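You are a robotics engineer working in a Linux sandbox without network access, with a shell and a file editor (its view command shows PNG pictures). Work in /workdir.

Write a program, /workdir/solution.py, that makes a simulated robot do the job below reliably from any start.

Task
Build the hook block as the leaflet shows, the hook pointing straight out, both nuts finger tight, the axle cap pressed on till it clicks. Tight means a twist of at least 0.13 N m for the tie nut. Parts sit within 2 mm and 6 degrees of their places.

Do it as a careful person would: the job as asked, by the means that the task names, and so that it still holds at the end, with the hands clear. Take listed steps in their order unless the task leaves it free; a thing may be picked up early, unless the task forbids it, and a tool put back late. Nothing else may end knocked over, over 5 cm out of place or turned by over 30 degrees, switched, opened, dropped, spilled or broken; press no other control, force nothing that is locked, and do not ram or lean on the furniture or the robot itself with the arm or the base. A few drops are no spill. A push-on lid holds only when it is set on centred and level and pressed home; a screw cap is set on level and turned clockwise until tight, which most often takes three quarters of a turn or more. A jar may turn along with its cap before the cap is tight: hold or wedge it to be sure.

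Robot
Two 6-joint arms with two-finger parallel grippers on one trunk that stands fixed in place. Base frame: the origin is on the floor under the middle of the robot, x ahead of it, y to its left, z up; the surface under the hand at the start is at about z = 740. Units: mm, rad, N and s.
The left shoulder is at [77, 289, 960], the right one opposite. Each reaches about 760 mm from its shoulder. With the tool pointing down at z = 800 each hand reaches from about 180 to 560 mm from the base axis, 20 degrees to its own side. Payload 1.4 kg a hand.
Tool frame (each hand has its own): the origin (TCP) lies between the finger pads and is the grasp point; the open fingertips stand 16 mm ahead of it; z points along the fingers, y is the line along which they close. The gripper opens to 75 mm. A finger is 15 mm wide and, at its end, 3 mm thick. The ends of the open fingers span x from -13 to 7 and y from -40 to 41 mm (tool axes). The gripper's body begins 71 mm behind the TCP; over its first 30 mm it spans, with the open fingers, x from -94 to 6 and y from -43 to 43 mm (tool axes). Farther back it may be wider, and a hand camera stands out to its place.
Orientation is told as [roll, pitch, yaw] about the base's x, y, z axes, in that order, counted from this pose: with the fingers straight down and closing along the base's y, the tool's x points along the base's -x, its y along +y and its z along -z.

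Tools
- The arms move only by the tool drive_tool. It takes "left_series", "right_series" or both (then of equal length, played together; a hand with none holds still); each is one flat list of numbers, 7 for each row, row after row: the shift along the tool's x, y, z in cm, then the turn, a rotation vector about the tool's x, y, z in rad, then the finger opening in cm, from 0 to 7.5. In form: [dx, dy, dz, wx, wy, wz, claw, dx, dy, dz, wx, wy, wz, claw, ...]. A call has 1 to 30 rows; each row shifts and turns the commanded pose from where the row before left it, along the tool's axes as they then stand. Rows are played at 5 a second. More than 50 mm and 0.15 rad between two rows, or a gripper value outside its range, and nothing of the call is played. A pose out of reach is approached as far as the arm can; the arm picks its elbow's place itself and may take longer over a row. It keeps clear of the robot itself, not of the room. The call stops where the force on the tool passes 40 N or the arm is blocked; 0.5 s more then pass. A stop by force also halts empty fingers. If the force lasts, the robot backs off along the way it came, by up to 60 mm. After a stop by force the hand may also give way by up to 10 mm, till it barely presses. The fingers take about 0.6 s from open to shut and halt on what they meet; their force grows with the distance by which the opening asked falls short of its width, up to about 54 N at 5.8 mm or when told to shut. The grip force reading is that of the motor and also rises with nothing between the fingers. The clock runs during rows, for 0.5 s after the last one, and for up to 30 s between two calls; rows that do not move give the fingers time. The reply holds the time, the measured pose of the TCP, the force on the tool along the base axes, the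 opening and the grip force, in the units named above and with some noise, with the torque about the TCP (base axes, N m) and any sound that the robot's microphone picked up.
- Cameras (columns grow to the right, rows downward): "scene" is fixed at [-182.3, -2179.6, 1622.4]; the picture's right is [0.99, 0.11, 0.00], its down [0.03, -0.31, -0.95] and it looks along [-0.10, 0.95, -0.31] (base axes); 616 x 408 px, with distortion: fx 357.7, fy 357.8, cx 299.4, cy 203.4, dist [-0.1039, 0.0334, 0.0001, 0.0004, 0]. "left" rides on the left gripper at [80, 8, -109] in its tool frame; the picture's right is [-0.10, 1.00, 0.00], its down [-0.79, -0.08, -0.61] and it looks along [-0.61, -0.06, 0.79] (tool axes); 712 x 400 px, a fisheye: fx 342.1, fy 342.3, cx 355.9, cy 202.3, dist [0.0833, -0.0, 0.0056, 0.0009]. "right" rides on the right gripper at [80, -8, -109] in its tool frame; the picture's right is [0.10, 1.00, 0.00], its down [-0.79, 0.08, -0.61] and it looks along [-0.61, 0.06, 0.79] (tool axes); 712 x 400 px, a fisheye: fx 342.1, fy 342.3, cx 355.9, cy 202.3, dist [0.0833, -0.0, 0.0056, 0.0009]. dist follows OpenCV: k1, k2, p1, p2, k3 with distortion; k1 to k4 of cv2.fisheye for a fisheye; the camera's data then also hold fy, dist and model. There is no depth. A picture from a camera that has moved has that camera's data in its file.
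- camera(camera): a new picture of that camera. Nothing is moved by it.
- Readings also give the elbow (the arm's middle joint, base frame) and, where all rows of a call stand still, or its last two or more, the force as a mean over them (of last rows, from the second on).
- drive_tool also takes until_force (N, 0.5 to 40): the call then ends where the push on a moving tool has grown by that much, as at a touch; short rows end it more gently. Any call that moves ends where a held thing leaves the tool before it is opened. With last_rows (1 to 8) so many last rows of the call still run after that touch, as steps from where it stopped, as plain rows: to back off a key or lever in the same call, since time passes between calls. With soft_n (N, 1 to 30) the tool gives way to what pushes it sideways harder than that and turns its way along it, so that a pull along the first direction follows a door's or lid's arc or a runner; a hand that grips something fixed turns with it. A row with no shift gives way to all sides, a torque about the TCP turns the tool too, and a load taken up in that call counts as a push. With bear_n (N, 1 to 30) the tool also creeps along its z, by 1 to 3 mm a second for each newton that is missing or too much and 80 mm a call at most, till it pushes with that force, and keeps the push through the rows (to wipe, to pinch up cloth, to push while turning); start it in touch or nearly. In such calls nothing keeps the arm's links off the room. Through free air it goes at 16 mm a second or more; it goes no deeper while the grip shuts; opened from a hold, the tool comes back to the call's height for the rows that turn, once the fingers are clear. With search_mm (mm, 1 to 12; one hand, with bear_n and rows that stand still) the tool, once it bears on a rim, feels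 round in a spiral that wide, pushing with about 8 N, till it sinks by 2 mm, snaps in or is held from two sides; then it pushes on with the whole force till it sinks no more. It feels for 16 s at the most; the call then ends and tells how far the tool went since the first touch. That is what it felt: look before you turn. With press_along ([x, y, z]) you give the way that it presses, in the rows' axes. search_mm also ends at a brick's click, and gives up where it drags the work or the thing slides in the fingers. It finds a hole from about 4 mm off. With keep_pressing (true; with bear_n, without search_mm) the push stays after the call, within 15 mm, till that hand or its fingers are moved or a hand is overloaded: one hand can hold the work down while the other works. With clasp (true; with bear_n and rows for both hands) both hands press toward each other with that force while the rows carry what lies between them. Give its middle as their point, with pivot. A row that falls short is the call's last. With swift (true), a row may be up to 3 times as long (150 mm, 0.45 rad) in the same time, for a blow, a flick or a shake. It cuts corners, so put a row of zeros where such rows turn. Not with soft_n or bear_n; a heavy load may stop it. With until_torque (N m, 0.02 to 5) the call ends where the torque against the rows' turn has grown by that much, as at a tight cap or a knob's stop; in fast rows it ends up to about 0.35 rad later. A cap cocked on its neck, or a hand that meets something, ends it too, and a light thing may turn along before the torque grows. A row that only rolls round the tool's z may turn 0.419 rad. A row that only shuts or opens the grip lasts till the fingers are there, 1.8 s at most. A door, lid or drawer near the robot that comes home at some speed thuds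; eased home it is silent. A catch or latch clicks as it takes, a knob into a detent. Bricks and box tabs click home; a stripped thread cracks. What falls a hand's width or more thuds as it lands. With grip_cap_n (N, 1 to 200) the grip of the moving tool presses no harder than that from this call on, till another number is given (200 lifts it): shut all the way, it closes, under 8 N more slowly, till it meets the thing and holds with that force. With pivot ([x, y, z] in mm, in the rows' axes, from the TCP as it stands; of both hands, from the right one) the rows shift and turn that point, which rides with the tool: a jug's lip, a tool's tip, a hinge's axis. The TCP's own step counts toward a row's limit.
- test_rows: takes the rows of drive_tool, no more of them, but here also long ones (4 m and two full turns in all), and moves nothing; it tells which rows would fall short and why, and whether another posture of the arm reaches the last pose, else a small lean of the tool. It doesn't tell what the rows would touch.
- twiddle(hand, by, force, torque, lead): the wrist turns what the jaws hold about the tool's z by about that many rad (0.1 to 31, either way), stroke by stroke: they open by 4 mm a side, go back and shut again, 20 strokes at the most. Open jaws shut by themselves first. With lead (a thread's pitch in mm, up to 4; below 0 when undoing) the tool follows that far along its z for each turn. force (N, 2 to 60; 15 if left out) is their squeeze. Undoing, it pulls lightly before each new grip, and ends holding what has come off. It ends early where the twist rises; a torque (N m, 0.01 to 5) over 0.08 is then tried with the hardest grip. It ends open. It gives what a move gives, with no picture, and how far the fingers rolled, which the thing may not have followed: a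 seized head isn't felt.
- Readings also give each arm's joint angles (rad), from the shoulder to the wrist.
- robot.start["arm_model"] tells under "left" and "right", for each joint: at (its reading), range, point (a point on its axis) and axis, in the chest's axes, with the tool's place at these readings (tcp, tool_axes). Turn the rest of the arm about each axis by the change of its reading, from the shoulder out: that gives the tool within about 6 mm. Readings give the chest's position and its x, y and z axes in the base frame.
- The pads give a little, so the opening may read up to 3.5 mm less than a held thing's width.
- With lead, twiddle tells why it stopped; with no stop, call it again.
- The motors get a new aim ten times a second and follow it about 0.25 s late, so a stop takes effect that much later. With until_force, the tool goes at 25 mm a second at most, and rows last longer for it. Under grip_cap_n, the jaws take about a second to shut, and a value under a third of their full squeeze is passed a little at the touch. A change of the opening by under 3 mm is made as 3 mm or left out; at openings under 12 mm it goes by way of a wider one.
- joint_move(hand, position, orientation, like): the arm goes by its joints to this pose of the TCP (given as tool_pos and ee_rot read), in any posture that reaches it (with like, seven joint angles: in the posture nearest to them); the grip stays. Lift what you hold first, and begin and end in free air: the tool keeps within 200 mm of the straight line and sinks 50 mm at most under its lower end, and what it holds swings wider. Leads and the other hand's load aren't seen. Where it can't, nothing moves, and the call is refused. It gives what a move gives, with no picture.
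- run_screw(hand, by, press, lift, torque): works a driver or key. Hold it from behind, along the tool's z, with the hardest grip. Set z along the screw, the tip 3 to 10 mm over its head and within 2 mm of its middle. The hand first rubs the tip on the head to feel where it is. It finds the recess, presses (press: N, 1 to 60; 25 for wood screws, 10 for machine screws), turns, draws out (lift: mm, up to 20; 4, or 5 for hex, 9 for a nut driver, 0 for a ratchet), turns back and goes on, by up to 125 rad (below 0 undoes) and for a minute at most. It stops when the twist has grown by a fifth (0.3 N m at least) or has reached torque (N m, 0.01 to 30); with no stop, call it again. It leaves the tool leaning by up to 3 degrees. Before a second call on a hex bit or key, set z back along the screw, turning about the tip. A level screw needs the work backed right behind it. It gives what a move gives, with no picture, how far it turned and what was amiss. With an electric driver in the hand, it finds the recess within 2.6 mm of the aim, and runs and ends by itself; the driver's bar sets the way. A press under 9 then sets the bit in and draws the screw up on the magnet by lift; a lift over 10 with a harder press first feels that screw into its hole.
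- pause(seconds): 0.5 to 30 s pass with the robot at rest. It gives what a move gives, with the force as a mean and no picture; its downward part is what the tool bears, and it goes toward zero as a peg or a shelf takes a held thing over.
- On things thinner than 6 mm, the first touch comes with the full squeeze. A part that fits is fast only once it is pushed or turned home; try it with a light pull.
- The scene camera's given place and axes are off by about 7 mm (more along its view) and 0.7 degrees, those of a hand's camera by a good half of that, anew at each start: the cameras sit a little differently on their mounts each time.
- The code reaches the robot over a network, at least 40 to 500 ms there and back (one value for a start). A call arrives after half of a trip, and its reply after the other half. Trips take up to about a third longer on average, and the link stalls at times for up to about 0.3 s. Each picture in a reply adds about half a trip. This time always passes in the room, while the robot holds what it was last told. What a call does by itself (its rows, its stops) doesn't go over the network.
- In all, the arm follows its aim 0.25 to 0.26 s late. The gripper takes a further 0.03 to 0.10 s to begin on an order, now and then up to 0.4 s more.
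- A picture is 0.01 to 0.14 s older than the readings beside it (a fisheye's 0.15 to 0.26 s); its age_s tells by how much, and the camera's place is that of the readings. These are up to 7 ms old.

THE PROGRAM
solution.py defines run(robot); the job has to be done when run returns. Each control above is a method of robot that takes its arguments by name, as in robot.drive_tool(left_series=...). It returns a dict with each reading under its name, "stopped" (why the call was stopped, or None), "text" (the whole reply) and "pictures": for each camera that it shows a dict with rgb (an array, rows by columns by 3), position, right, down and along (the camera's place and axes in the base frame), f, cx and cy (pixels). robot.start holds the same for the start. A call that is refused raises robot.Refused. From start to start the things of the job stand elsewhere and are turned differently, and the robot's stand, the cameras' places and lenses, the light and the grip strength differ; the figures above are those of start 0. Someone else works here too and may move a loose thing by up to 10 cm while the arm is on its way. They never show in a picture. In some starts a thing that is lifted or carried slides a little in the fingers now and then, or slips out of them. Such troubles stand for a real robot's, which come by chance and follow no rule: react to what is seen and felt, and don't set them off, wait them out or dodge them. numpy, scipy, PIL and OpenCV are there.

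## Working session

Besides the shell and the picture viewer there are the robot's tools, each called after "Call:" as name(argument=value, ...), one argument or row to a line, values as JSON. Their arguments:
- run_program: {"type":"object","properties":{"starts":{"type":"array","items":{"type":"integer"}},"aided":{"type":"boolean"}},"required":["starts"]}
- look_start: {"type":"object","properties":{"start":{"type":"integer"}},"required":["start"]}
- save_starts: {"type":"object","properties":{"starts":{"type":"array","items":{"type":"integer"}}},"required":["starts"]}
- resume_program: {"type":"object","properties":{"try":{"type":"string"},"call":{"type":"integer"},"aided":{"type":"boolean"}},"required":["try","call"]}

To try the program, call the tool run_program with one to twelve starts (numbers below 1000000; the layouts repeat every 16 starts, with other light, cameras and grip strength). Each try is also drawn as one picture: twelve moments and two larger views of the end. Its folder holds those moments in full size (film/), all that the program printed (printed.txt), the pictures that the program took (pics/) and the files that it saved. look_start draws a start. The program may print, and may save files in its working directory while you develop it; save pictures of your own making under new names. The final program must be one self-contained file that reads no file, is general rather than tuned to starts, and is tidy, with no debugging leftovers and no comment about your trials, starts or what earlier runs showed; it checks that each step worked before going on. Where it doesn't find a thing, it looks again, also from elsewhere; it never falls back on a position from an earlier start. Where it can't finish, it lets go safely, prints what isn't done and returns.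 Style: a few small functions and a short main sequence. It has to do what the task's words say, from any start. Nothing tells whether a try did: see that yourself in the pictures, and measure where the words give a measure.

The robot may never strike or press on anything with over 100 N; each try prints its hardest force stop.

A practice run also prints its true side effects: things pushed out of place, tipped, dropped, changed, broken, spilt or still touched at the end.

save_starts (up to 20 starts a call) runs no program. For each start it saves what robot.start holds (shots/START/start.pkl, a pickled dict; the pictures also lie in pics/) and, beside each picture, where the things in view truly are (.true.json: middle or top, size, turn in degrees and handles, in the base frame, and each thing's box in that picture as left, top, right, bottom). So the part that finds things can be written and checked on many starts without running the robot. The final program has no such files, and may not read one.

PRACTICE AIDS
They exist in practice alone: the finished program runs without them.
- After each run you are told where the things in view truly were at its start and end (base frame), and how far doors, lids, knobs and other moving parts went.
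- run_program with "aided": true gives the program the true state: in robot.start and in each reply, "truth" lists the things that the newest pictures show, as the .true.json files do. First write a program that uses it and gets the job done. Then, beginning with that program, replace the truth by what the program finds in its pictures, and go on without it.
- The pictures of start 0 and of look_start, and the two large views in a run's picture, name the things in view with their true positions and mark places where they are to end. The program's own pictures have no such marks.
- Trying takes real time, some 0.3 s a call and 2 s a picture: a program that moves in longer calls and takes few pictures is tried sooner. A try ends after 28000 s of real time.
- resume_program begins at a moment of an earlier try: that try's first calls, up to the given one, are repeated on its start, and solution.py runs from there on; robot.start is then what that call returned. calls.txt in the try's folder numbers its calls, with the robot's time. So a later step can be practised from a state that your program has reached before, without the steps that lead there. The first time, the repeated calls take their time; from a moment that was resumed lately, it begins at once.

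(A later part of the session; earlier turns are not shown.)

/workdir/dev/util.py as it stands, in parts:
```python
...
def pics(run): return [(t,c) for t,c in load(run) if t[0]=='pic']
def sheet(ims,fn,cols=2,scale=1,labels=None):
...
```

```bash
cd /workdir; ls; ls dev runs tmp; cat dev/base.py; cat dev/util.py
```

```text
dev
pics
runs
shots
solution.py
start0
tmp
dev:
base.py
e1.py
e2.py
fit0.py
fit1.py
fit2.py
fit3.py
fit4.py
util.py

runs:
002_start0
003_start0
004_start0
005_start0
005_start13
005_start6

tmp:
a.png
b.png
cal.pkl
cal2.pkl
cal4.pkl
jigposes.pkl
leaf.png
leaf.py
ov0.png
ov1.png
ov2.png
ov3.png
truth_all.txt
v.py
import numpy as np, pickle
from scipy.spatial.transform import Rotation as Rot
R0=np.diag([-1.,1,-1])
def ori(r,p,y): return Rot.from_euler('xyz',[r,p,y]).as_matrix()@R0
def pose(rep,h): return np.array(rep[h+'_tool_pos']), ori(*rep[h+'_ee_rot'])
def rows(p0,Ra,p1,Rb,g,step=30,turn=0.12):
    rv=Rot.from_matrix(Ra.T@Rb).as_rotvec()
    n=int(max(1,np.ceil(np.linalg.norm(p1-p0)/step),np.ceil(np.linalg.norm(rv)/turn)))
    out=[];R=Ra
    for i in range(n):
        out+=list(R.T@(p1-p0)/n/10)+list(rv/n)+[g/10]
        R=R@Rot.from_rotvec(rv/n).as_matrix()
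    return [float(v) for v in out]
class Dev:
    def __init__(s,robot):
        s.robot=robot; s.rep=robot.start; s.log=[]; s.g={'left':75,'right':75}
    def note(s,tag,r):
        s.log.append((tag,{k:v for k,v in r.items() if k not in('pictures',)}))
    def go(s,h,p,e,g=None,step=30,**kw):
        if g is not None: s.g[h]=g
        p0,Ra=pose(s.rep,h)
        Rb=ori(*e) if len(np.ravel(e))==3 else e
        r=rows(p0,Ra,np.array(p,float),Rb,s.g[h],step)
        for i in range(0,len(r),210):
            s.rep=s.robot.drive_tool(**{h+'_series':r[i:i+210]},**kw)
        s.note(('go',h,list(p),e),s.rep)
        return s.rep
    def pic(s,h,tag=''):
        r=s.robot.camera(camera=h); c=r['pictures'][h]
        s.log.append((('pic',h,tag),dict(c,rep={k:v for k,v in s.rep.items() if k not in('pictures','truth')},truth=r.get('truth'))))
        return c
    def look(s,h,P,e,dist=170,up=0.3,side=0.):
        R=ori(*e); a=np.arctan2(.61,.79)-up
        ray=np.array([-np.sin(a),side,np.cos(a)]); ray/=np.linalg.norm(ray)
        cam=np.array([80,8 if h=='left' else -8,-109.])
        p=np.array(P)-R@(cam+ray*dist)
        s.go(h,p,e); return p
    def save(s): pickle.dump(s.log,open('log.pkl','wb'))
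J6=[0,1,3,4,5,6]
class Kin:
    def __init__(s,start,h):
        m=start['arm_model'][h]; C=np.array(start['chest position']); 
        s.at=np.array(m['at'])[J6]; s.lim=np.array(m['range'])[J6]; s.pt=np.array(m['point'])[J6]+C
        s.ax=np.array(m['axis'])[J6]; s.ax/=np.linalg.norm(s.ax,axis=1)[:,None]
        s.p=np.array(m['tcp'])+C; s.R=Rot.from_matrix(np.array(m['tool_axes']).T).as_matrix()
    def fk(s,q):
        R=np.eye(3);t=np.zeros(3);A=[];P=[]
        for a,p,M in zip(s.ax,s.pt,Rot.from_rotvec(s.ax*(q-s.at)[:,None]).as_matrix()):
            A.append(R@a);P.append(R@p+t); t=t+R@(p-M@p); R=R@M
        return R@s.p+t,R@s.R,np.array(A),np.array(P)
    def ik(s,p,R,q=None):
        q=s.at.copy() if q is None else np.array(q)
        for _ in range(30):
            p0,Ra,A,P=s.fk(q); e=np.r_[(p-p0)/200,Rot.from_matrix(R@Ra.T).as_rotvec()]
            if np.linalg.norm(e)<1e-3: return q
            J=np.vstack([np.cross(A,p0-P).T/200,A.T]); d=J.T@np.linalg.solve(J@J.T+1e-3*np.eye(6),e)
            q=np.clip(q+d*min(1,.5/abs(d).max()),s.lim[:,0]+.03,s.lim[:,1]-.03)
        return None
import pickle,cv2,numpy as np
def load(run): return pickle.load(open(f'/workdir/runs/{run}/log.pkl','rb'))
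def pics(run): return [(t,c) for t,c in load(run) if t[0]=='pic']
def sheet(ims,fn,cols=2,scale=1,labels=None):
    ims=[cv2.resize(i,None,fx=scale,fy=scale,interpolation=cv2.INTER_CUBIC) if scale!=1 else i.copy() for i in ims]
    H=max(i.shape[0] for i in ims);W=max(i.shape[1] for i in ims)
    out=np.zeros((H*((len(ims)+cols-1)//cols),W*cols,3),'u1')
    for k,i in enumerate(ims):
        i=np.ascontiguousarray(i)
        cv2.putText(i,str(labels[k]) if labels else str(k),(3,14),0,0.5,(255,0,255),1)
        out[k//cols*H:k//cols*H+i.shape[0],k%cols*W:k%cols*W+i.shape[1]]=i
    cv2.imwrite(fn,out[:,:,::-1])
from scipy.spatial.transform import Rotation as Rot
def camR(c): 
    u,s,v=np.linalg.svd(np.array([c['right'],c['down'],c['along']]).T); return u@v
def projc(c,q):
    r=np.hypot(q[...,0],q[...,1])+1e-9;th=np.arctan2(r,q[...,2]);k=c['dist']
    td=th*(1+k[0]*th**2+k[1]*th**4+k[2]*th**6+k[3]*th**8)
    return np.stack([c['cx']+c['f']*td*q[...,0]/r, c['cy']+c['fy']*td*q[...,1]/r],-1)
def proj(c,P,R=None,t=None):
    R=camR(c) if R is None else R; t=np.array(c['position']) if t is None else t
    return projc(c,(np.asarray(P,float)-t)@R)
def rayc(c,uv):
    uv=np.asarray(uv,float); x=(uv[...,0]-c['cx'])/c['f'];y=(uv[...,1]-c['cy'])/c['fy'];td=np.hypot(x,y)+1e-12;k=c['dist'];th=td.copy()
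    for _ in range(12): th=td/(1+k[0]*th**2+k[1]*th**4+k[2]*th**6+k[3]*th**8)
    return np.stack([np.sin(th)*x/td,np.sin(th)*y/td,np.cos(th)],-1)
def ortho(c,R,t,cx,cy,z,w,h,res):
    a,b=np.meshgrid(np.arange(-w/2,w/2,res),np.arange(-h/2,h/2,res))
    uv=proj(c,np.stack([cx+b,cy+a,z+0*a],-1),R,t).astype('f4')
    return cv2.remap(c['rgb'],uv[...,0],uv[...,1],cv2.INTER_CUBIC)
```

```bash
cd /workdir; cat tmp/truth_all.txt | head -120; cat dev/fit4.py; cat dev/e2.py
```

```text
START 0 [319.0, 101.0, 970.9] [292.9, -160.3, 991.0] [-0.2, -0.1, 960.1] [0.002, -0.003, -0.002]
    axle cap [319.0, -137.0, 746.0] [26.0, 26.0, 13.0] -132.0 0 [740.0, 753.0]
    crosshead with hook [547.0, -262.0, 759.0] [124.0, 59.0, 56.0] -85.0 14 [715.0, 803.0]
    drilled cheek [531.0, -440.0, 760.0] [188.0, 54.0, 8.0] -64.0 0 [756.0, 764.0]
    long washer rest [500.0, 140.0, 748.0] [200.0, 50.0, 16.0] -90.0 0 [740.0, 756.0]
    rope sheave [266.0, 238.0, 748.0] [84.0, 84.0, 16.0] 80.0 0 [740.0, 756.0]
    rope sheave [382.0, 99.0, 748.0] [84.0, 84.0, 16.0] -84.0 0 [740.0, 756.0]
    sheave bush [322.0, 18.0, 748.0] [24.0, 24.0, 16.0] -3.0 0 [740.0, 756.0]
    sheave bush [534.0, 301.0, 748.0] [24.0, 24.0, 16.0] 163.0 0 [740.0, 756.0]
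    sheave washer [284.0, 250.0, 757.0] [38.0, 38.0, 3.0] -105.0 0 [756.0, 759.0]
    sheave washer [367.0, 284.0, 741.0] [38.0, 38.0, 3.0] -46.0 0 [740.0, 743.0]
    sheave washer [428.0, 65.0, 750.0] [38.0, 38.0, 3.0] -133.0 28 [737.0, 762.0]
    spacer tube [233.0, 24.0, 761.0] [20.0, 20.0, 42.0] -116.0 0 [740.0, 782.0]
    spacer tube [325.0, -241.0, 761.0] [20.0, 20.0, 42.0] -165.0 0 [740.0, 782.0]
    studded cheek [415.0, -129.0, 786.0] [188.0, 54.0, 75.0] -90.0 0 [748.0, 823.0]
    tie nut [289.0, -305.0, 746.0] [19.0, 22.0, 12.0] 132.0 0 [740.0, 752.0]
    tie nut [356.0, -558.0, 746.0] [19.0, 22.0, 12.0] -174.0 0 [740.0, 752.0]
START 1 [334.6, 207.9, 971.2] [266.4, -62.2, 970.8] [-0.0, -0.0, 960.0] [0.004, 0.007, -0.002]
    axle cap [445.0, -129.0, 746.0] [26.0, 26.0, 13.0] -114.0 0 [740.0, 753.0]
    crosshead with hook [273.0, -302.0, 777.0] [124.0, 59.0, 56.0] -66.0 0 [748.0, 805.0]
    drilled cheek [459.0, -293.0, 760.0] [188.0, 54.0, 8.0] -109.0 0 [756.0, 764.0]
    long washer rest [428.0, 239.0, 748.0] [200.0, 50.0, 16.0] -84.0 0 [740.0, 756.0]
    rope sheave [318.0, 276.0, 748.0] [84.0, 84.0, 16.0] -62.0 0 [740.0, 756.0]
    rope sheave [553.0, 241.0, 748.0] [84.0, 84.0, 16.0] 135.0 0 [740.0, 756.0]
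    sheave bush [194.0, 50.0, 748.0] [24.0, 24.0, 16.0] -8.0 0 [740.0, 756.0]
    sheave bush [499.0, 91.0, 748.0] [24.0, 24.0, 16.0] -110.0 0 [740.0, 756.0]
    sheave washer [255.0, 136.0, 741.0] [38.0, 38.0, 3.0] -10.0 0 [740.0, 743.0]
    sheave washer [420.0, 139.0, 753.0] [38.0, 38.0, 3.0] 96.0 38 [735.0, 770.0]
    sheave washer [518.0, 375.0, 741.0] [38.0, 38.0, 3.0] 115.0 0 [740.0, 743.0]
    spacer tube [363.0, -197.0, 761.0] [20.0, 20.0, 42.0] -89.0 0 [740.0, 782.0]
    spacer tube [471.0, 13.0, 761.0] [20.0, 20.0, 42.0] 60.0 0 [740.0, 782.0]
    studded cheek [365.0, -29.0, 786.0] [188.0, 54.0, 75.0] -90.0 0 [748.0, 823.0]
    tie nut [190.0, -401.0, 746.0] [19.0, 22.0, 12.0] 155.0 0 [740.0, 752.0]
    tie nut [254.0, 82.0, 746.0] [19.0, 22.0, 12.0] 3.0 0 [740.0, 752.0]
START 2 [316.9, 107.6, 970.8] [309.3, -126.0, 971.2] [0.0, 0.1, 959.9] [0.002, -0.004, -0.001]
    axle cap [316.0, -213.0, 746.0] [26.0, 26.0, 13.0] -38.0 0 [740.0, 753.0]
    crosshead with hook [544.0, -175.0, 759.0] [124.0, 59.0, 56.0] -50.0 14 [715.0, 803.0]
    drilled cheek [546.0, -446.0, 760.0] [188.0, 54.0, 8.0] -71.0 0 [756.0, 764.0]
    long washer rest [568.0, 98.0, 748.0] [200.0, 50.0, 16.0] -88.0 0 [740.0, 756.0]
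    rope sheave [294.0, 43.0, 748.0] [84.0, 84.0, 16.0] -47.0 0 [740.0, 756.0]
    rope sheave [338.0, 249.0, 748.0] [84.0, 84.0, 16.0] 159.0 0 [740.0, 756.0]
    sheave bush [247.0, 158.0, 748.0] [24.0, 24.0, 16.0] 153.0 0 [740.0, 756.0]
    sheave bush [333.0, -154.0, 748.0] [24.0, 24.0, 16.0] 177.0 0 [740.0, 756.0]
    sheave washer [397.0, 289.0, 741.0] [38.0, 38.0, 3.0] -97.0 0 [740.0, 743.0]
    sheave washer [547.0, -22.0, 741.0] [38.0, 38.0, 3.0] -25.0 0 [740.0, 743.0]
    sheave washer [609.0, 194.0, 741.0] [38.0, 38.0, 3.0] 177.0 0 [740.0, 743.0]
    spacer tube [281.0, -105.0, 761.0] [20.0, 20.0, 42.0] 40.0 0 [740.0, 782.0]
    spacer tube [318.0, -57.0, 761.0] [20.0, 20.0, 42.0] 155.0 0 [740.0, 782.0]
    studded cheek [415.0, -129.0, 786.0] [188.0, 54.0, 75.0] -90.0 0 [748.0, 823.0]
    tie nut [248.0, -345.0, 746.0] [19.0, 22.0, 12.0] -163.0 0 [740.0, 752.0]
    tie nut [290.0, -287.0, 746.0] [19.0, 22.0, 12.0] -96.0 0 [740.0, 752.0]
START 3 [320.3, 93.9, 971.0] [248.3, -475.7, 1004.5] [0.0, 0.1, 960.0] [-0.003, 0.0, -0.002]
    axle cap [415.0, -354.0, 746.0] [26.0, 26.0, 13.0] -51.0 0 [740.0, 753.0]
    crosshead with hook [398.0, -485.0, 759.0] [124.0, 59.0, 56.0] 82.0 14 [715.0, 803.0]
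    drilled cheek [634.0, -401.0, 760.0] [188.0, 54.0, 8.0] -105.0 0 [756.0, 764.0]
    hook rest [500.0, -340.0, 748.0] [90.0, 60.0, 16.0] -90.0 0 [740.0, 756.0]
    long washer rest [600.0, 190.0, 748.0] [200.0, 50.0, 16.0] -90.0 0 [740.0, 756.0]
    rope sheave [444.0, 117.0, 748.0] [84.0, 84.0, 16.0] 72.0 0 [740.0, 756.0]
    rope sheave [470.0, 366.0, 748.0] [84.0, 84.0, 16.0] -122.0 0 [740.0, 756.0]
    sheave bush [402.0, -24.0, 748.0] [24.0, 24.0, 16.0] -58.0 0 [740.0, 756.0]
    sheave bush [413.0, -143.0, 748.0] [24.0, 24.0, 16.0] 0.0 0 [740.0, 756.0]
    sheave washer [375.0, 250.0, 741.0] [38.0, 38.0, 3.0] 113.0 0 [740.0, 743.0]
    sheave washer [432.0, 229.0, 741.0] [38.0, 38.0, 3.0] 125.0 0 [740.0, 743.0]
    sheave washer [499.0, 129.0, 750.0] [38.0, 38.0, 3.0] -2.0 28 [737.0, 762.0]
    studded cheek [515.0, -79.0, 786.0] [188.0, 54.0, 75.0] -90.0 0 [748.0, 823.0]
    tie nut [418.0, -207.0, 746.0] [19.0, 22.0, 12.0] 70.0 0 [740.0, 752.0]
    tie nut [597.0, -228.0, 746.0] [19.0, 22.0, 12.0] -108.0 0 [740.0, 752.0]
START 4 [305.0, 134.6, 1011.6] [303.0, -139.8, 971.2] [0.1, 0.1, 960.1] [-0.003, 0.001, -0.004]
    axle cap [623.0, -207.0, 746.0] [26.0, 26.0, 13.0] 126.0 0 [740.0, 753.0]
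    crosshead with hook [360.0, -215.0, 761.0] [124.0, 59.0, 56.0] 79.0 90 [725.0, 796.0]
    drilled cheek [551.0, -408.0, 760.0] [188.0, 54.0, 8.0] -93.0 0 [756.0, 764.0]
    hook rest [450.0, -340.0, 748.0] [90.0, 60.0, 16.0] -90.0 0 [740.0, 756.0]
    rope sheave [446.0, 127.0, 748.0] [84.0, 84.0, 16.0] -102.0 0 [740.0, 756.0]
    rope sheave [646.0, 216.0, 748.0] [84.0, 84.0, 16.0] 18.0 0 [740.0, 756.0]
    sheave bush [400.0, 235.0, 748.0] [24.0, 24.0, 16.0] -17.0 0 [740.0, 756.0]
    sheave bush [571.0, -135.0, 748.0] [24.0, 24.0, 16.0] -153.0 0 [740.0, 756.0]
    sheave washer [306.0, 99.0, 741.0] [38.0, 38.0, 3.0] 22.0 0 [740.0, 743.0]
    sheave washer [336.0, 276.0, 741.0] [38.0, 38.0, 3.0] -133.0 0 [740.0, 743.0]
    sheave washer [401.0, 294.0, 741.0] [38.0, 38.0, 3.0] -146.0 0 [740.0, 743.0]
    spacer tube [366.0, -356.0, 761.0] [20.0, 20.0, 42.0] 133.0 0 [740.0, 782.0]
    spacer tube [653.0, 3.0, 761.0] [20.0, 20.0, 42.0] -16.0 0 [740.0, 782.0]
    studded cheek [465.0, -79.0, 786.0] [188.0, 54.0, 75.0] -90.0 0 [748.0, 823.0]
    tie nut [310.0, -227.0, 746.0] [19.0, 22.0, 12.0] 80.0 0 [740.0, 752.0]
    tie nut [356.0, -61.0, 746.0] [19.0, 22.0, 12.0] -29.0 0 [740.0, 752.0]
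START 5 [253.9, 99.1, 1013.7] [259.6, -84.9, 1015.7] [0.1, 0.0, 960.0] [0.005, 0.003, -0.003]
    axle cap [239.0, -140.0, 746.0] [26.0, 26.0, 13.0] 82.0 0 [740.0, 753.0]
    crosshead with hook [547.0, -137.0, 760.0] [124.0, 59.0, 56.0] 12.0 20 [712.0, 807.0]
    drilled cheek [519.0, -336.0, 760.0] [188.0, 54.0, 8.0] -105.0 0 [756.0, 764.0]
    hook rest [400.0, -290.0, 748.0] [90.0, 60.0, 16.0] -90.0 0 [740.0, 756.0]
    rope sheave [337.0, 365.0, 748.0] [84.0, 84.0, 16.0] -4.0 0 [740.0, 756.0]
    rope sheave [391.0, 163.0, 748.0] [84.0, 84.0, 16.0] 165.0 0 [740.0, 756.0]
    sheave bush [261.0, 136.0, 748.0] [24.0, 24.0, 16.0] -123.0 0 [740.0, 756.0]
    sheave bush [295.0, 17.0, 748.0] [24.0, 24.0, 16.0] 39.0 0 [740.0, 756.0]
    sheave washer [259.0, 138.0, 757.0] [38.0, 38.0, 3.0] 98.0 0 [756.0, 759.0]
    sheave washer [502.0, -5.0, 741.0] [38.0, 38.0, 3.0] -93.0 0 [740.0, 743.0]
    sheave washer [566.0, 407.0, 741.0] [38.0, 38.0, 3.0] 142.0 0 [740.0, 743.0]
    spacer tube [284.0, -85.0, 761.0] [20.0, 20.0, 42.0] 56.0 0 [740.0, 782.0]
    spacer tube [340.0, 79.0, 761.0] [20.0, 20.0, 42.0] -168.0 0 [740.0, 782.0]
    studded cheek [415.0, -29.0, 786.0] [188.0, 54.0, 75.0] -90.0 0 [748.0, 823.0]
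    tie nut [463.0, -210.0, 746.0] [19.0, 22.0, 12.0] -15.0 0 [740.0, 752.0]
    tie nut [585.0, -38.0, 746.0] [19.0, 22.0, 12.0] -99.0 0 [740.0, 752.0]
START 6 [306.8, 130.7, 971.0] [306.6, -133.4, 971.3] [0.1, -0.0, 960.1] [-0.005, 0.002, -0.004]
    axle cap [221.0, -263.0, 746.0] [26.0, 26.0, 13.0] 93.0 0 [740.0, 753.0]
    crosshead with hook [488.0, -104.0, 759.0] [124.0, 59.0, 56.0] 130.0 14 [715.0, 803.0]
    drilled cheek [465.0, -381.0, 760.0] [188.0, 54.0, 8.0] -105.0 0 [756.0, 764.0]
    hook rest [350.0, -340.0, 748.0] [90.0, 60.0, 16.0] -90.0 0 [740.0, 756.0]
    long washer rest [450.0, 190.0, 748.0] [200.0, 50.0, 16.0] -90.0 0 [740.0, 756.0]
    rope sheave [219.0, 190.0, 748.0] [84.0, 84.0, 16.0] 85.0 0 [740.0, 756.0]
    rope sheave [332.0, 253.0, 748.0] [84.0, 84.0, 16.0] -88.0 0 [740.0, 756.0]
    sheave bush [554.0, 96.0, 748.0] [24.0, 24.0, 16.0] 113.0 0 [740.0, 756.0]
    sheave washer [293.0, 100.0, 741.0] [38.0, 38.0, 3.0] -78.0 0 [740.0, 743.0]
    sheave washer [354.0, 355.0, 741.0] [38.0, 38.0, 3.0] -52.0 0 [740.0, 743.0]
    sheave washer [445.0, 22.0, 741.0] [38.0, 38.0, 3.0] -22.0 0 [740.0, 743.0]
    spacer tube [308.0, 176.0, 761.0] [20.0, 20.0, 42.0] -110.0 0 [740.0, 782.0]
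    spacer tube [321.0, -257.0, 761.0] [20.0, 20.0, 42.0] -145.0 0 [740.0, 782.0]
    studded cheek [365.0, -79.0, 786.0] [188.0, 54.0, 75.0] -90.0 0 [748.0, 823.0]
    tie nut [269.0, -114.0, 746.0] [19.0, 22.0, 12.0] 6.0 0 [740.0, 752.0]
    tie nut [467.0, -209.0, 746.0] [19.0, 22.0, 12.0] 55.0 0 [740.0, 752.0]
START 7 [286.4, 171.3, 1008.7] [316.7, -102.4, 971.3] [0.1, 0.0, 960.0] [-0.004, 0.002, -0.002]
    axle cap [245.0, -167.0, 746.0] [26.0, 26.0, 13.0] 74.0 0 [740.0, 753.0]
import sys; sys.path.insert(0,'/workdir/dev')
from fit0 import *
from fit3 import blob
from base import *
np.set_printoptions(linewidth=200,suppress=True)
out=pickle.load(open('tmp/cal.pkl','rb'))
names='hx hy zp zb cx cy zcb bx by bz px py1 py2 pe pz hole'.split()
g=np.array([55.5,118,8,0,27,94,8,45.3,108.1,13,32.5,-62.5,72.5,99.7,14,-70.])
def geo(g,cam):
    hx,hy,zp,zb,cx,cy,zcb,bx,by,bz,px,py1,py2,pe,pz,hole=g
    P,N=rrect(hx,hy,3,ny=24,nx=12); a=prism(P,N,zb,zp,cam)
    P,N=rrect(cx,cy,12,ny=24,nx=6); b=prism(P,N,zcb,16,cam)
    F=np.array([[sx*bx,sy*by,bz,6.8,1] for sx in(-1,1) for sy in(-1,1)]+[[sx*px,y,pz,3.2,1] for sx in(-1,1) for y in(py1,py2)]+[[0,-pe,pz,3.2,1],[0,pe,pz,3.2,1],[0,hole,16,7.5,-1]])
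    return np.vstack([a[0],b[0]]),np.vstack([a[1],b[1]]),np.r_[np.ones(len(a[0])),-np.ones(len(b[0]))],F
V=[]
for key,L in out.items():
    for c,J,R,t,D,e in L:
        c['imB']=c['rgb'][...,2].astype('f4'); c['imR']=c['rgb'][...,0].astype('f4')
        if t[2]/np.linalg.norm(t)>.72: V.append([key,c,J,R,t])
print(len(V))
free=[0,1,2,3,4,6,7,8,9,10,11,12,13,14,15]
for rng in [6,4,3,2,2,2]:
    D=[]
    for key,c,J,R,t in V:
        X,N,sg,F=geo(g,t); m,n,ok=edges(c,c['imR'],R,t,X,N,sg,rng)
        B=[blob(c,R,t,f,rng) for f in F]; bk=np.array([b is not None for b in B]); D.append((m,n,ok,bk,np.array([b for b in B if b is not None]).reshape(-1,2),t.copy()))
    def res(i,g,v):
        key,c,J,R,t=V[i]; m,n,ok,bk,B,t0=D[i]; X,N,sg,F=geo(g,t0); R,t=upd(R,t,v)
        return np.r_[((proj(c,X[ok],R,t)-m[ok])*n[ok]).sum(1),(proj(c,F[bk,:3],R,t)-B).ravel()],np.r_[np.ones(ok.sum()),np.ones(B.size)*4]
    for it in range(4):
        H=np.eye(len(free))*1e-3;b=np.zeros(len(free));blk=[];E=[];EB=[]
        for i in range(len(V)):
            r,w=res(i,g,np.zeros(6)); E.append(abs(r[w==1]));EB.append(abs(r[w>1])); w=w/(1+(r/(rng/5))**2)
            A=np.array([(res(i,g+np.eye(16)[k]*1e-3,np.zeros(6))[0]-r)/1e-3 for k in free]).T
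            C=np.array([(res(i,g,np.eye(6)[k]*1e-5)[0]-r)/1e-5 for k in range(6)]).T
            Ci=np.linalg.inv(C.T@(C*w[:,None])+np.diag([100]*3+[1e-3]*3)); AC=A.T@(C*w[:,None])
            H+=A.T@(A*w[:,None])-AC@Ci@AC.T; b+=A.T@(w*r)-AC@Ci@(C.T@(w*r)); blk.append((Ci,AC,C.T@(w*r)))
        dg=-np.linalg.solve(H,b); g[free]+=dg
        for v,(Ci,AC,cr) in zip(V,blk): v[3],v[4]=upd(v[3],v[4],-Ci@(cr+AC.T@dg))
    print(dict(zip(names,g.round(2).tolist())),np.median(np.concatenate(E)).round(3),np.median(np.concatenate(EB)).round(3))
o={}
for (key,c,J,R,t),(m,n,ok,bk,B,t0) in zip(V,D):
    del c['imB'],c['imR']; X,N,sg,F=geo(g,t0)
    o.setdefault(key,[]).append((c,J,R,t,(X[ok],m[ok],n[ok],sg[ok]),0))
pickle.dump(o,open('tmp/cal4.pkl','wb'))
def run(robot):
    d=Dev(robot); rng=np.random.default_rng(1)
    J=np.array([t['centre'] for t in robot.start['truth'] if t['name']=='studded cheek'][0]); J[2]=760
    for h,o,sg in [('right','left',-1),('left','right',1)]:
        K=Kin(robot.start,h)
        d.go(o,[230,-sg*450,980],[0,0,0])
        n=0; poses=[]
        while len(poses)<22:
            e=[rng.uniform(-.2,.2),rng.uniform(-.5,.15),rng.uniform(-1.6,1.6)]
            R=ori(*e); a=np.arctan2(.61,.79)-rng.uniform(.15,.35); ray=np.array([-np.sin(a),rng.uniform(-.7,.7),np.cos(a)]); ray/=np.linalg.norm(ray)
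            p=J-R@(np.array([80,0,-109.])+ray*rng.uniform(230,330))
            q=K.ik(p,R)
            if q is None or p[2]<870 or p[0]>520 or p[0]<230 or q[2]<.5 or p[1]*sg<-220: continue
            poses.append((p,e))
        poses.sort(key=lambda x:x[1][2])
        for p,e in poses:
            d.go(h,p,e); d.pic(h,'jig')
        d.go(h,[300,sg*250,950],[0,0,0])
    d.go('right',[350,-120,920],[0,0,0])
    d.go('left',[380,20,980],[0,-.9,-1.57]); d.pic('left','hand')
    d.go('right',[350,-120,920],[0,0,1.57]); d.pic('left','hand')
    d.go('right',[350,-120,920],[0,0,1.57],20); d.pic('left','hand')
    d.go('left',[250,350,980],[0,0,0])
    d.go('right',[380,-150,880],[0,0,0])
    for v in [[1,0,0]]*5+[[-1,0,0]]*5+[[0,1,0]]*4+[[0,-1,0]]*4+[[0,0,1]]*4+[[0,0,-1]]*4+[[0,0,0]]*3+[[3,0,0],[-3,0,0],[0,3,0],[0,-3,0],[0,0,3],[0,0,-3]]:
        d.rep=robot.drive_tool(right_series=[-v[0]/10,v[1]/10,-v[2]/10,0,0,0,2.0]); d.note(('step',v),d.rep)
    d.save()
```

```bash
cd /workdir; sed -n 121,300p tmp/truth_all.txt | grep -v "START" | awk '{print}' | sed 's/\[[0-9.]*, [0-9.]*, [0-9.]*\] \(-\?[0-9.]* [0-9]* \)\[.*$/\1/' | tr -s ' ' | paste -sd'|' | sed 's/| axle cap/\n axle cap/g; s/\.0//g'; cat dev/fit0.py; cat dev/fit2.py
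```

```text
 crosshead with hook [332, -301, 759] 101 14 | drilled cheek [527, -358, 760] -103 0 | hook rest [400, -290, 748] -90 0 | rope sheave [384, 186, 748] 56 0 | rope sheave [468, 416, 748] -97 0 | sheave bush [294, -84, 748] 121 0 | sheave bush [574, 162, 748] -151 0 | sheave washer [326, 56, 741] 15 0 | sheave washer [547, 310, 745] 35 10 | sheave washer [610, 240, 741] 12 0 | spacer tube [252, -319, 761] -81 0 | spacer tube [273, 48, 761] -95 0 | studded cheek [415, -29, 786] -90 0 | tie nut [483, -78, 746] -19 0 | tie nut [540, -76, 746] 73 0 
 axle cap [499, -245, 746] -84 0 | crosshead with hook [333, -199, 760] 103 20 | drilled cheek [553, -411, 760] -109 0 | hook rest [450, -340, 748] -90 0 | long washer rest [550, 190, 748] -90 0 | rope sheave [336, 298, 748] 0 0 | rope sheave [447, 254, 748] 98 0 | sheave bush [293, -5, 748] -175 0 | sheave washer [290, 183, 741] 15 0 | sheave washer [443, 176, 741] 179 0 | sheave washer [606, 181, 741] -118 0 | spacer tube [331, 131, 761] 30 0 | spacer tube [622, -21, 761] -142 0 | studded cheek [465, -79, 786] -90 0 | tie nut [322, -48, 746] 89 0 | tie nut [376, -48, 746] -15 0 
 axle cap [310, -102, 746] 162 0 | crosshead with hook [283, -555, 759] -104 14 | drilled cheek [540, -405, 760] -90 0 | long washer rest [500, 140, 748] -90 0 | rope sheave [353, 233, 748] -94 0 | rope sheave [414, 117, 748] -3 0 | sheave bush [498, 0, 748] 170 0 | sheave bush [528, -130, 748] 126 0 | sheave washer [308, -30, 741] -65 0 | sheave washer [318, 300, 741] 141 0 | sheave washer [411, 282, 741] 149 0 | spacer tube [290, -156, 761] -23 0 | spacer tube [404, 2, 761] 121 0 | studded cheek [415, -129, 786] -90 0 | tie nut [276, -310, 746] -35 0 | tie nut [471, -319, 746] -124 0 
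 axle cap [277, -141, 746] 7 0 | crosshead with hook [307, -362, 777] 103 0 | drilled cheek [444, -374, 760] -81 0 | hook rest [326, -352, 748] -100 0 | rope sheave [325, 189, 748] -102 0 | rope sheave [567, 207, 748] 46 0 | sheave bush [267, 281, 748] 117 0 | sheave bush [497, -32, 748] 50 0 | sheave washer [279, 228, 741] 1 0 | sheave washer [289, -66, 741] -151 0 | sheave washer [532, 207, 757] -47 0 | spacer tube [231, -127, 761] 173 0 | spacer tube [480, 35, 761] -86 0 | studded cheek [365, -79, 786] -90 0 | tie nut [224, -201, 746] 154 0 | tie nut [460, -205, 746] -150 0 
 axle cap [298, -309, 746] 161 0 | crosshead with hook [275, -137, 759] 105 14 | drilled cheek [535, -404, 760] -73 0 | hook rest [400, -390, 748] -90 0 | rope sheave [280, 190, 748] -160 0 | rope sheave [329, 57, 748] -69 0 | sheave bush [271, -37, 748] 175 0 | sheave bush [444, 262, 748] 116 0 | sheave washer [273, 17, 741] -90 0 | sheave washer [374, 24, 750] -68 28 | sheave washer [554, -73, 741] -57 0 | spacer tube [516, -252, 761] -65 0 | spacer tube [647, 55, 761] -26 0 | studded cheek [415, -129, 786] -90 0 | tie nut [243, -429, 746] 151 0 | tie nut [325, -415, 746] 135 0 
 axle cap [616, -248, 746] -73 0 | crosshead with hook [402, -380, 764] -7 9 | drilled cheek [559, -399, 760] -101 0 | hook rest [400, -340, 748] -90 0 | rope sheave [334, 153, 748] -140 0 | rope sheave [342, 306, 748] -71 0 | sheave bush [238, 293, 748] 102 0 | sheave bush [289, -121, 748] -60 0 | sheave washer [348, 55, 741] 166 0 | sheave washer [485, -47, 746] -134 14 | sheave washer [557, 95, 741] 170 0 | spacer tube [262, -334, 761] -162 0 | spacer tube [510, -104, 761] -149 0 | studded cheek [415, -79, 786] -90 0 | tie nut [263, -466, 746] -9 0 | tie nut [279, -208, 746] 30 0 
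 axle cap [310, -152, 746] 104 0 | crosshead with hook [412, -426, 759] 98 14 | drilled cheek [590, -336, 760] -74 0 | hook rest [450, -290, 748] -90 0 | rope sheave [322, 333, 748] 57 0 | rope sheave [393, 155, 748] -91 0 | sheave bush [419, 390, 748] 128 0 | sheave bush [498, 373, 748] -154 0 | sheave washer [368, 158, 757] -130 0 | sheave washer [553, 406, 741] 179 0 | sheave washer [584, -154, 741] 121 0 | spacer tube [358, 14, 761] 157 0 | spacer tube [565, 53, 761] 105 0 | studded cheek [465, -29, 786] -90 0 | tie nut [294, -47, 746] -77 0 | tie nut [335, -465, 746] -70 0 
 axle cap [367, -129, 746] 100 0 | crosshead with hook [402, -256, 759] 166 14 | drilled cheek [590, -310, 760] -95 0 | hook rest [450, -340, 748] -90 0 | rope sheave [371, 257, 748] -60 0 | rope sheave [598, -117, 748] -85 0 | sheave bush [363, -42, 748] 155 0 | sheave bush [636, 106, 748] 165 0 | sheave washer [365, 242, 757] 72 0 | sheave washer [452, 233, 741] -173 0 | sheave washer [635, -23, 741] -88 0 | spacer tube [289, -181, 761] 97 0 | spacer tube [305, -377, 761] -120 0 | studded cheek [465, -79, 786] -90 0 | tie nut [319, -89, 746] -112 0 | tie nut [417, -430, 746] -41 0 
 axle cap [218, -354, 746] 73 0 | crosshead with hook [287, -581, 759] -150 14 | drilled cheek [430, -519, 760] -89 0 | long washer rest [437, 54, 748] -95 0 | rope sheave [302, 7, 748] -68 0 | rope sheave [593, 112, 748] -158 0 | sheave bush [190, 78, 748] -47 0 | sheave bush [489, -262, 748] 100 0 | sheave washer [354, 241, 741] 121 0 | sheave washer [409, 165, 745] 8 11 | sheave washer [503, -190, 741] 16 0 | spacer tube [230, -141, 761] 13 0 | spacer tube [460, -346, 761] -95 0 | studded cheek [365, -179, 786] -90 0 | tie nut [214, -227, 746] 64 0 | tie nut [410, -388, 746] -162 0 
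import sys; sys.path.insert(0,'/workdir/dev')
from util import *
from scipy.optimize import least_squares
from scipy.ndimage import map_coordinates, gaussian_filter1d
def rrect(hx,hy,r,step=4,nx=None,ny=None):
    P=[];N=[]
    for sx in(-1,1):
        for y in np.linspace(-hy+r+1,hy-r-1,ny or 40): P.append([sx*hx,y]);N.append([sx,0])
    for sy in(-1,1):
        for x in np.linspace(-hx+r+1,hx-r-1,nx or 14): P.append([x,sy*hy]);N.append([0,sy])
    return np.array(P,float),np.array(N,float)
def prism(P,N,z0,z1,cam):
    face=((cam[:2]-P)*N).sum(1)>0
    return np.c_[P,np.where(face,z0,z1)],np.c_[N,0*face]
def model(q,cam):
    hx,hy,ox,oy=q[:4]
    P,N=rrect(hx,hy,3); a=prism(P+[ox,oy],N,0,8,cam)
    P,N=rrect(27,94,11); b=prism(P,N,8,16,cam)
    return np.vstack([a[0],b[0]]),np.vstack([a[1],b[1]]),np.r_[np.ones(len(a[0])),-np.ones(len(b[0]))]
def edges(c,img,R,t,X,N,sg,rng):
    uv=proj(c,X,R,t); T=np.cross(N,[0,0,1.]); d=proj(c,X+T*.1,R,t)-uv; n=np.c_[d[:,1],-d[:,0]]; n/=np.linalg.norm(n,axis=1)[:,None]
    n*=np.sign(((proj(c,X+N*.1,R,t)-uv)*n).sum(1))[:,None]
    s=np.arange(-rng-2,rng+2.01,.25); g=uv[:,None]+s[None,:,None]*n[:,None]
    pr=map_coordinates(img,[g[...,1],g[...,0]],order=1,cval=np.nan)
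    gr=gaussian_filter1d(pr,3,axis=1,order=1)*4*sg[:,None]; ok=np.isfinite(gr).all(1); gr=np.nan_to_num(gr)
    k=np.clip(gr[:,8:-8].argmax(1)+8,1,len(s)-2); i=np.arange(len(k)); a,b,cc=gr[i,k-1],gr[i,k],gr[i,k+1]
    off=s[k]+.25*np.clip(.5*(a-cc)/(a-2*b+cc-1e-9),-1,1)
    return uv+off[:,None]*n,n,ok&(b>8)
def upd(R,t,v): return Rot.from_rotvec(v[:3]).as_matrix()@R,t+v[3:6]
if __name__=='__main__':
    P=pics('004_start0'); J=np.array([415,-129,740.]); V=[c for t,c in P if t[2]=='jig']+[P[0][1],P[3][1]]
    q=np.array([55,118,0,0.]); poses=[]
    for c in V:
        R,t=camR(c),np.array(c['position'])-J; img=c['rgb'][...,0].astype(float)
        for rng in [25,20,15,10,6,4,3]:
            X,N,sg=model(q,t); m,n,ok=edges(c,img,R,t,X,N,sg,rng)
            if rng>6: ok&=sg<0
            f=lambda v:np.r_[((proj(c,X[ok],*upd(R,t,v))-m[ok])*n[ok]).sum(1),v[:3]*20,v[3:]*.1]
            R,t=upd(R,t,least_squares(f,np.zeros(6),loss='cauchy',f_scale=rng/4).x)
        poses.append((R,t))
    for rng in [8,6,4,2,2]:
        D=[]
        for c,(R,t) in zip(V,poses):
            X,N,sg=model(q,t); D.append(edges(c,c['rgb'][...,0].astype(float),R,t,X,N,sg,rng))
        def f(v):
            return np.concatenate([((proj(c,model(v[:4],t)[0][ok],*upd(R,t,v[4+6*i:]))-m[ok])*n[ok]).sum(1) for i,(c,(R,t),(m,n,ok)) in enumerate(zip(V,poses,D))])
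        r=least_squares(f,np.r_[q,np.zeros(6*len(V))],loss='cauchy',f_scale=rng/6,x_scale=np.r_[np.ones(4),np.tile([.005]*3+[1]*3,len(V))]); q=r.x[:4]
        poses=[upd(R,t,r.x[4+6*i:]) for i,(R,t) in enumerate(poses)]
        print(q.round(2),np.median(abs(r.fun)))
    ims=[]
    for c,(R,t) in zip(V,poses):
        dR=R@camR(c).T; tcp=np.array(c['rep']['right_tool_pos']); tt=t+J+dR@(tcp-c['position'])
        print(np.degrees(Rot.from_matrix(dR).as_rotvec()).round(2),(t+J-c['position']).round(1),(tt-tcp).round(1),c['rep']['right_joint angles'])
        ims.append(ortho(c,R,t,0,0,16,260,130,.33))
    pickle.dump((V,poses),open('tmp/jigposes.pkl','wb'))
    sheet(ims[:6],'tmp/a.png',2)
import sys; sys.path.insert(0,'/workdir/dev')
from fit0 import *
from base import *
np.set_printoptions(linewidth=200,suppress=True)
out=pickle.load(open('tmp/cal4.pkl','rb'))
def feats(K,c,h):
    q=np.array(c['rep'][h+'_joint angles'])[J6]; p,R,A,P=K.fk(q)
    # gravity torque (N m) from lumped masses
    W=P[5]; hand=p+R@np.array([-40,0,-110.])
    masses=[(1.4,(P[1]+P[2])/2,1),(1.0,(P[2]+P[3])/2,2),(.45,P[3],2),(.4,P[4],3),(.4,W,4),(.8,hand,5)]
    tau=np.zeros(6)
    for m,x,last in masses:
        for j in range(last+1): tau[j]+=A[j]@np.cross((x-P[j])/1000,[0,0,-9.81*m])
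    return q,A,P,tau
if __name__=='__main__':
  for (s,h),V in out.items():
    K=Kin(pickle.load(open(f'shots/{s}/start.pkl','rb')),h)
    rows_=[];Y=[];Js=[];Q=[];T=[];Wt=[]
    for c,J,R,t,D,e in V:
        q,A,P,tau=feats(K,c,h); cp=np.array(c['position'])
        Jm=np.vstack([A.T,np.cross(A,cp-P).T]); Rc=camR(c)
        M=np.zeros((6,6)); M[:3,:3]=Rc; M[3:,3:]=Rc
        y=np.r_[Rot.from_matrix(R@Rc.T).as_rotvec(),t+J-cp]
        X,m,n,sg=D; f=lambda v:((proj(c,X,*upd(R,t,v))-m)*n).sum(1)
        G=np.array([(f(np.eye(6)[i]*1e-4)-f(np.zeros(6)))/1e-4 for i in range(6)]).T
        Wt.append(np.linalg.cholesky(G.T@G/len(X)).T)
        rows_.append(np.hstack([Jm,M,Jm[:,1:5]*tau[1:5]]));Y.append(y);Js.append(Jm);Q.append(q);T.append(tau)
    prior=1/np.r_[[.05]*6,[.01]*3,[5]*3,[.02,.02,.05,.05]]*.5
    f=lambda x:np.r_[np.concatenate([w@(a@x-y) for w,a,y in zip(Wt,rows_,Y)]),x*prior]
    r=least_squares(f,np.zeros(16),loss='soft_l1',f_scale=.5,x_scale=1/prior)
    x=r.x; print(s,h,'off',np.degrees(x[:6]).round(1),'mount',np.degrees(x[6:9]).round(1),x[9:12].round(1),'comp',np.degrees(x[12:]).round(2))
    res=np.array([y-a@x for a,y in zip(rows_,Y)]); print('   median abs res: deg',np.degrees(np.median(abs(res[:,:3]),0)).round(2),'mm',np.median(abs(res[:,3:]),0).round(1),'px',np.median([np.linalg.norm(w@e) for w,e in zip(Wt,res)]).round(2))
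    if (s,h) in [(0,'right'),(13,'left')]:
        for i in range(1,len(V)):
            print('   ',np.degrees(np.linalg.solve(Js[i],res[i])).round(2),np.sign(Q[i]-Q[i-1]).astype(int),T[i].round(2),np.linalg.norm(Wt[i]@res[i]).round(1))
```

View /workdir/start0/pics/000_right.png

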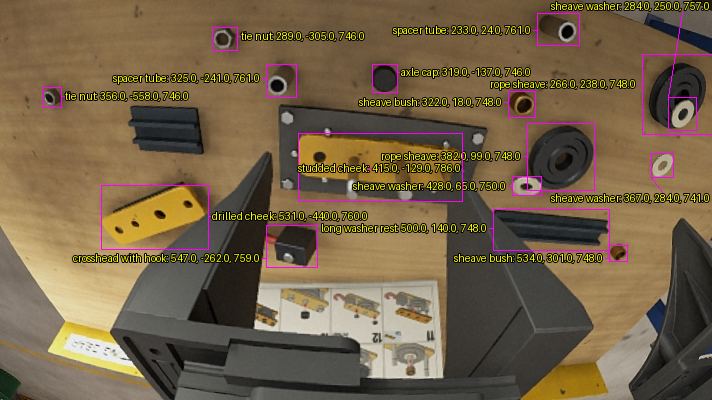

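```bash
cd /workdir; python3 -c "
import sys; sys.path.insert(0,'dev')
from util import *
P=pics('004_start0')
sheet([P[i][1]['rgb'] for i in (13,14,15,16,17,18,20,21,22,23)],'tmp/a.png',cols=2,scale=1,labels=[13,14,15,16,17,18,20,21,22,23])
"
```

```text
(no output)
```

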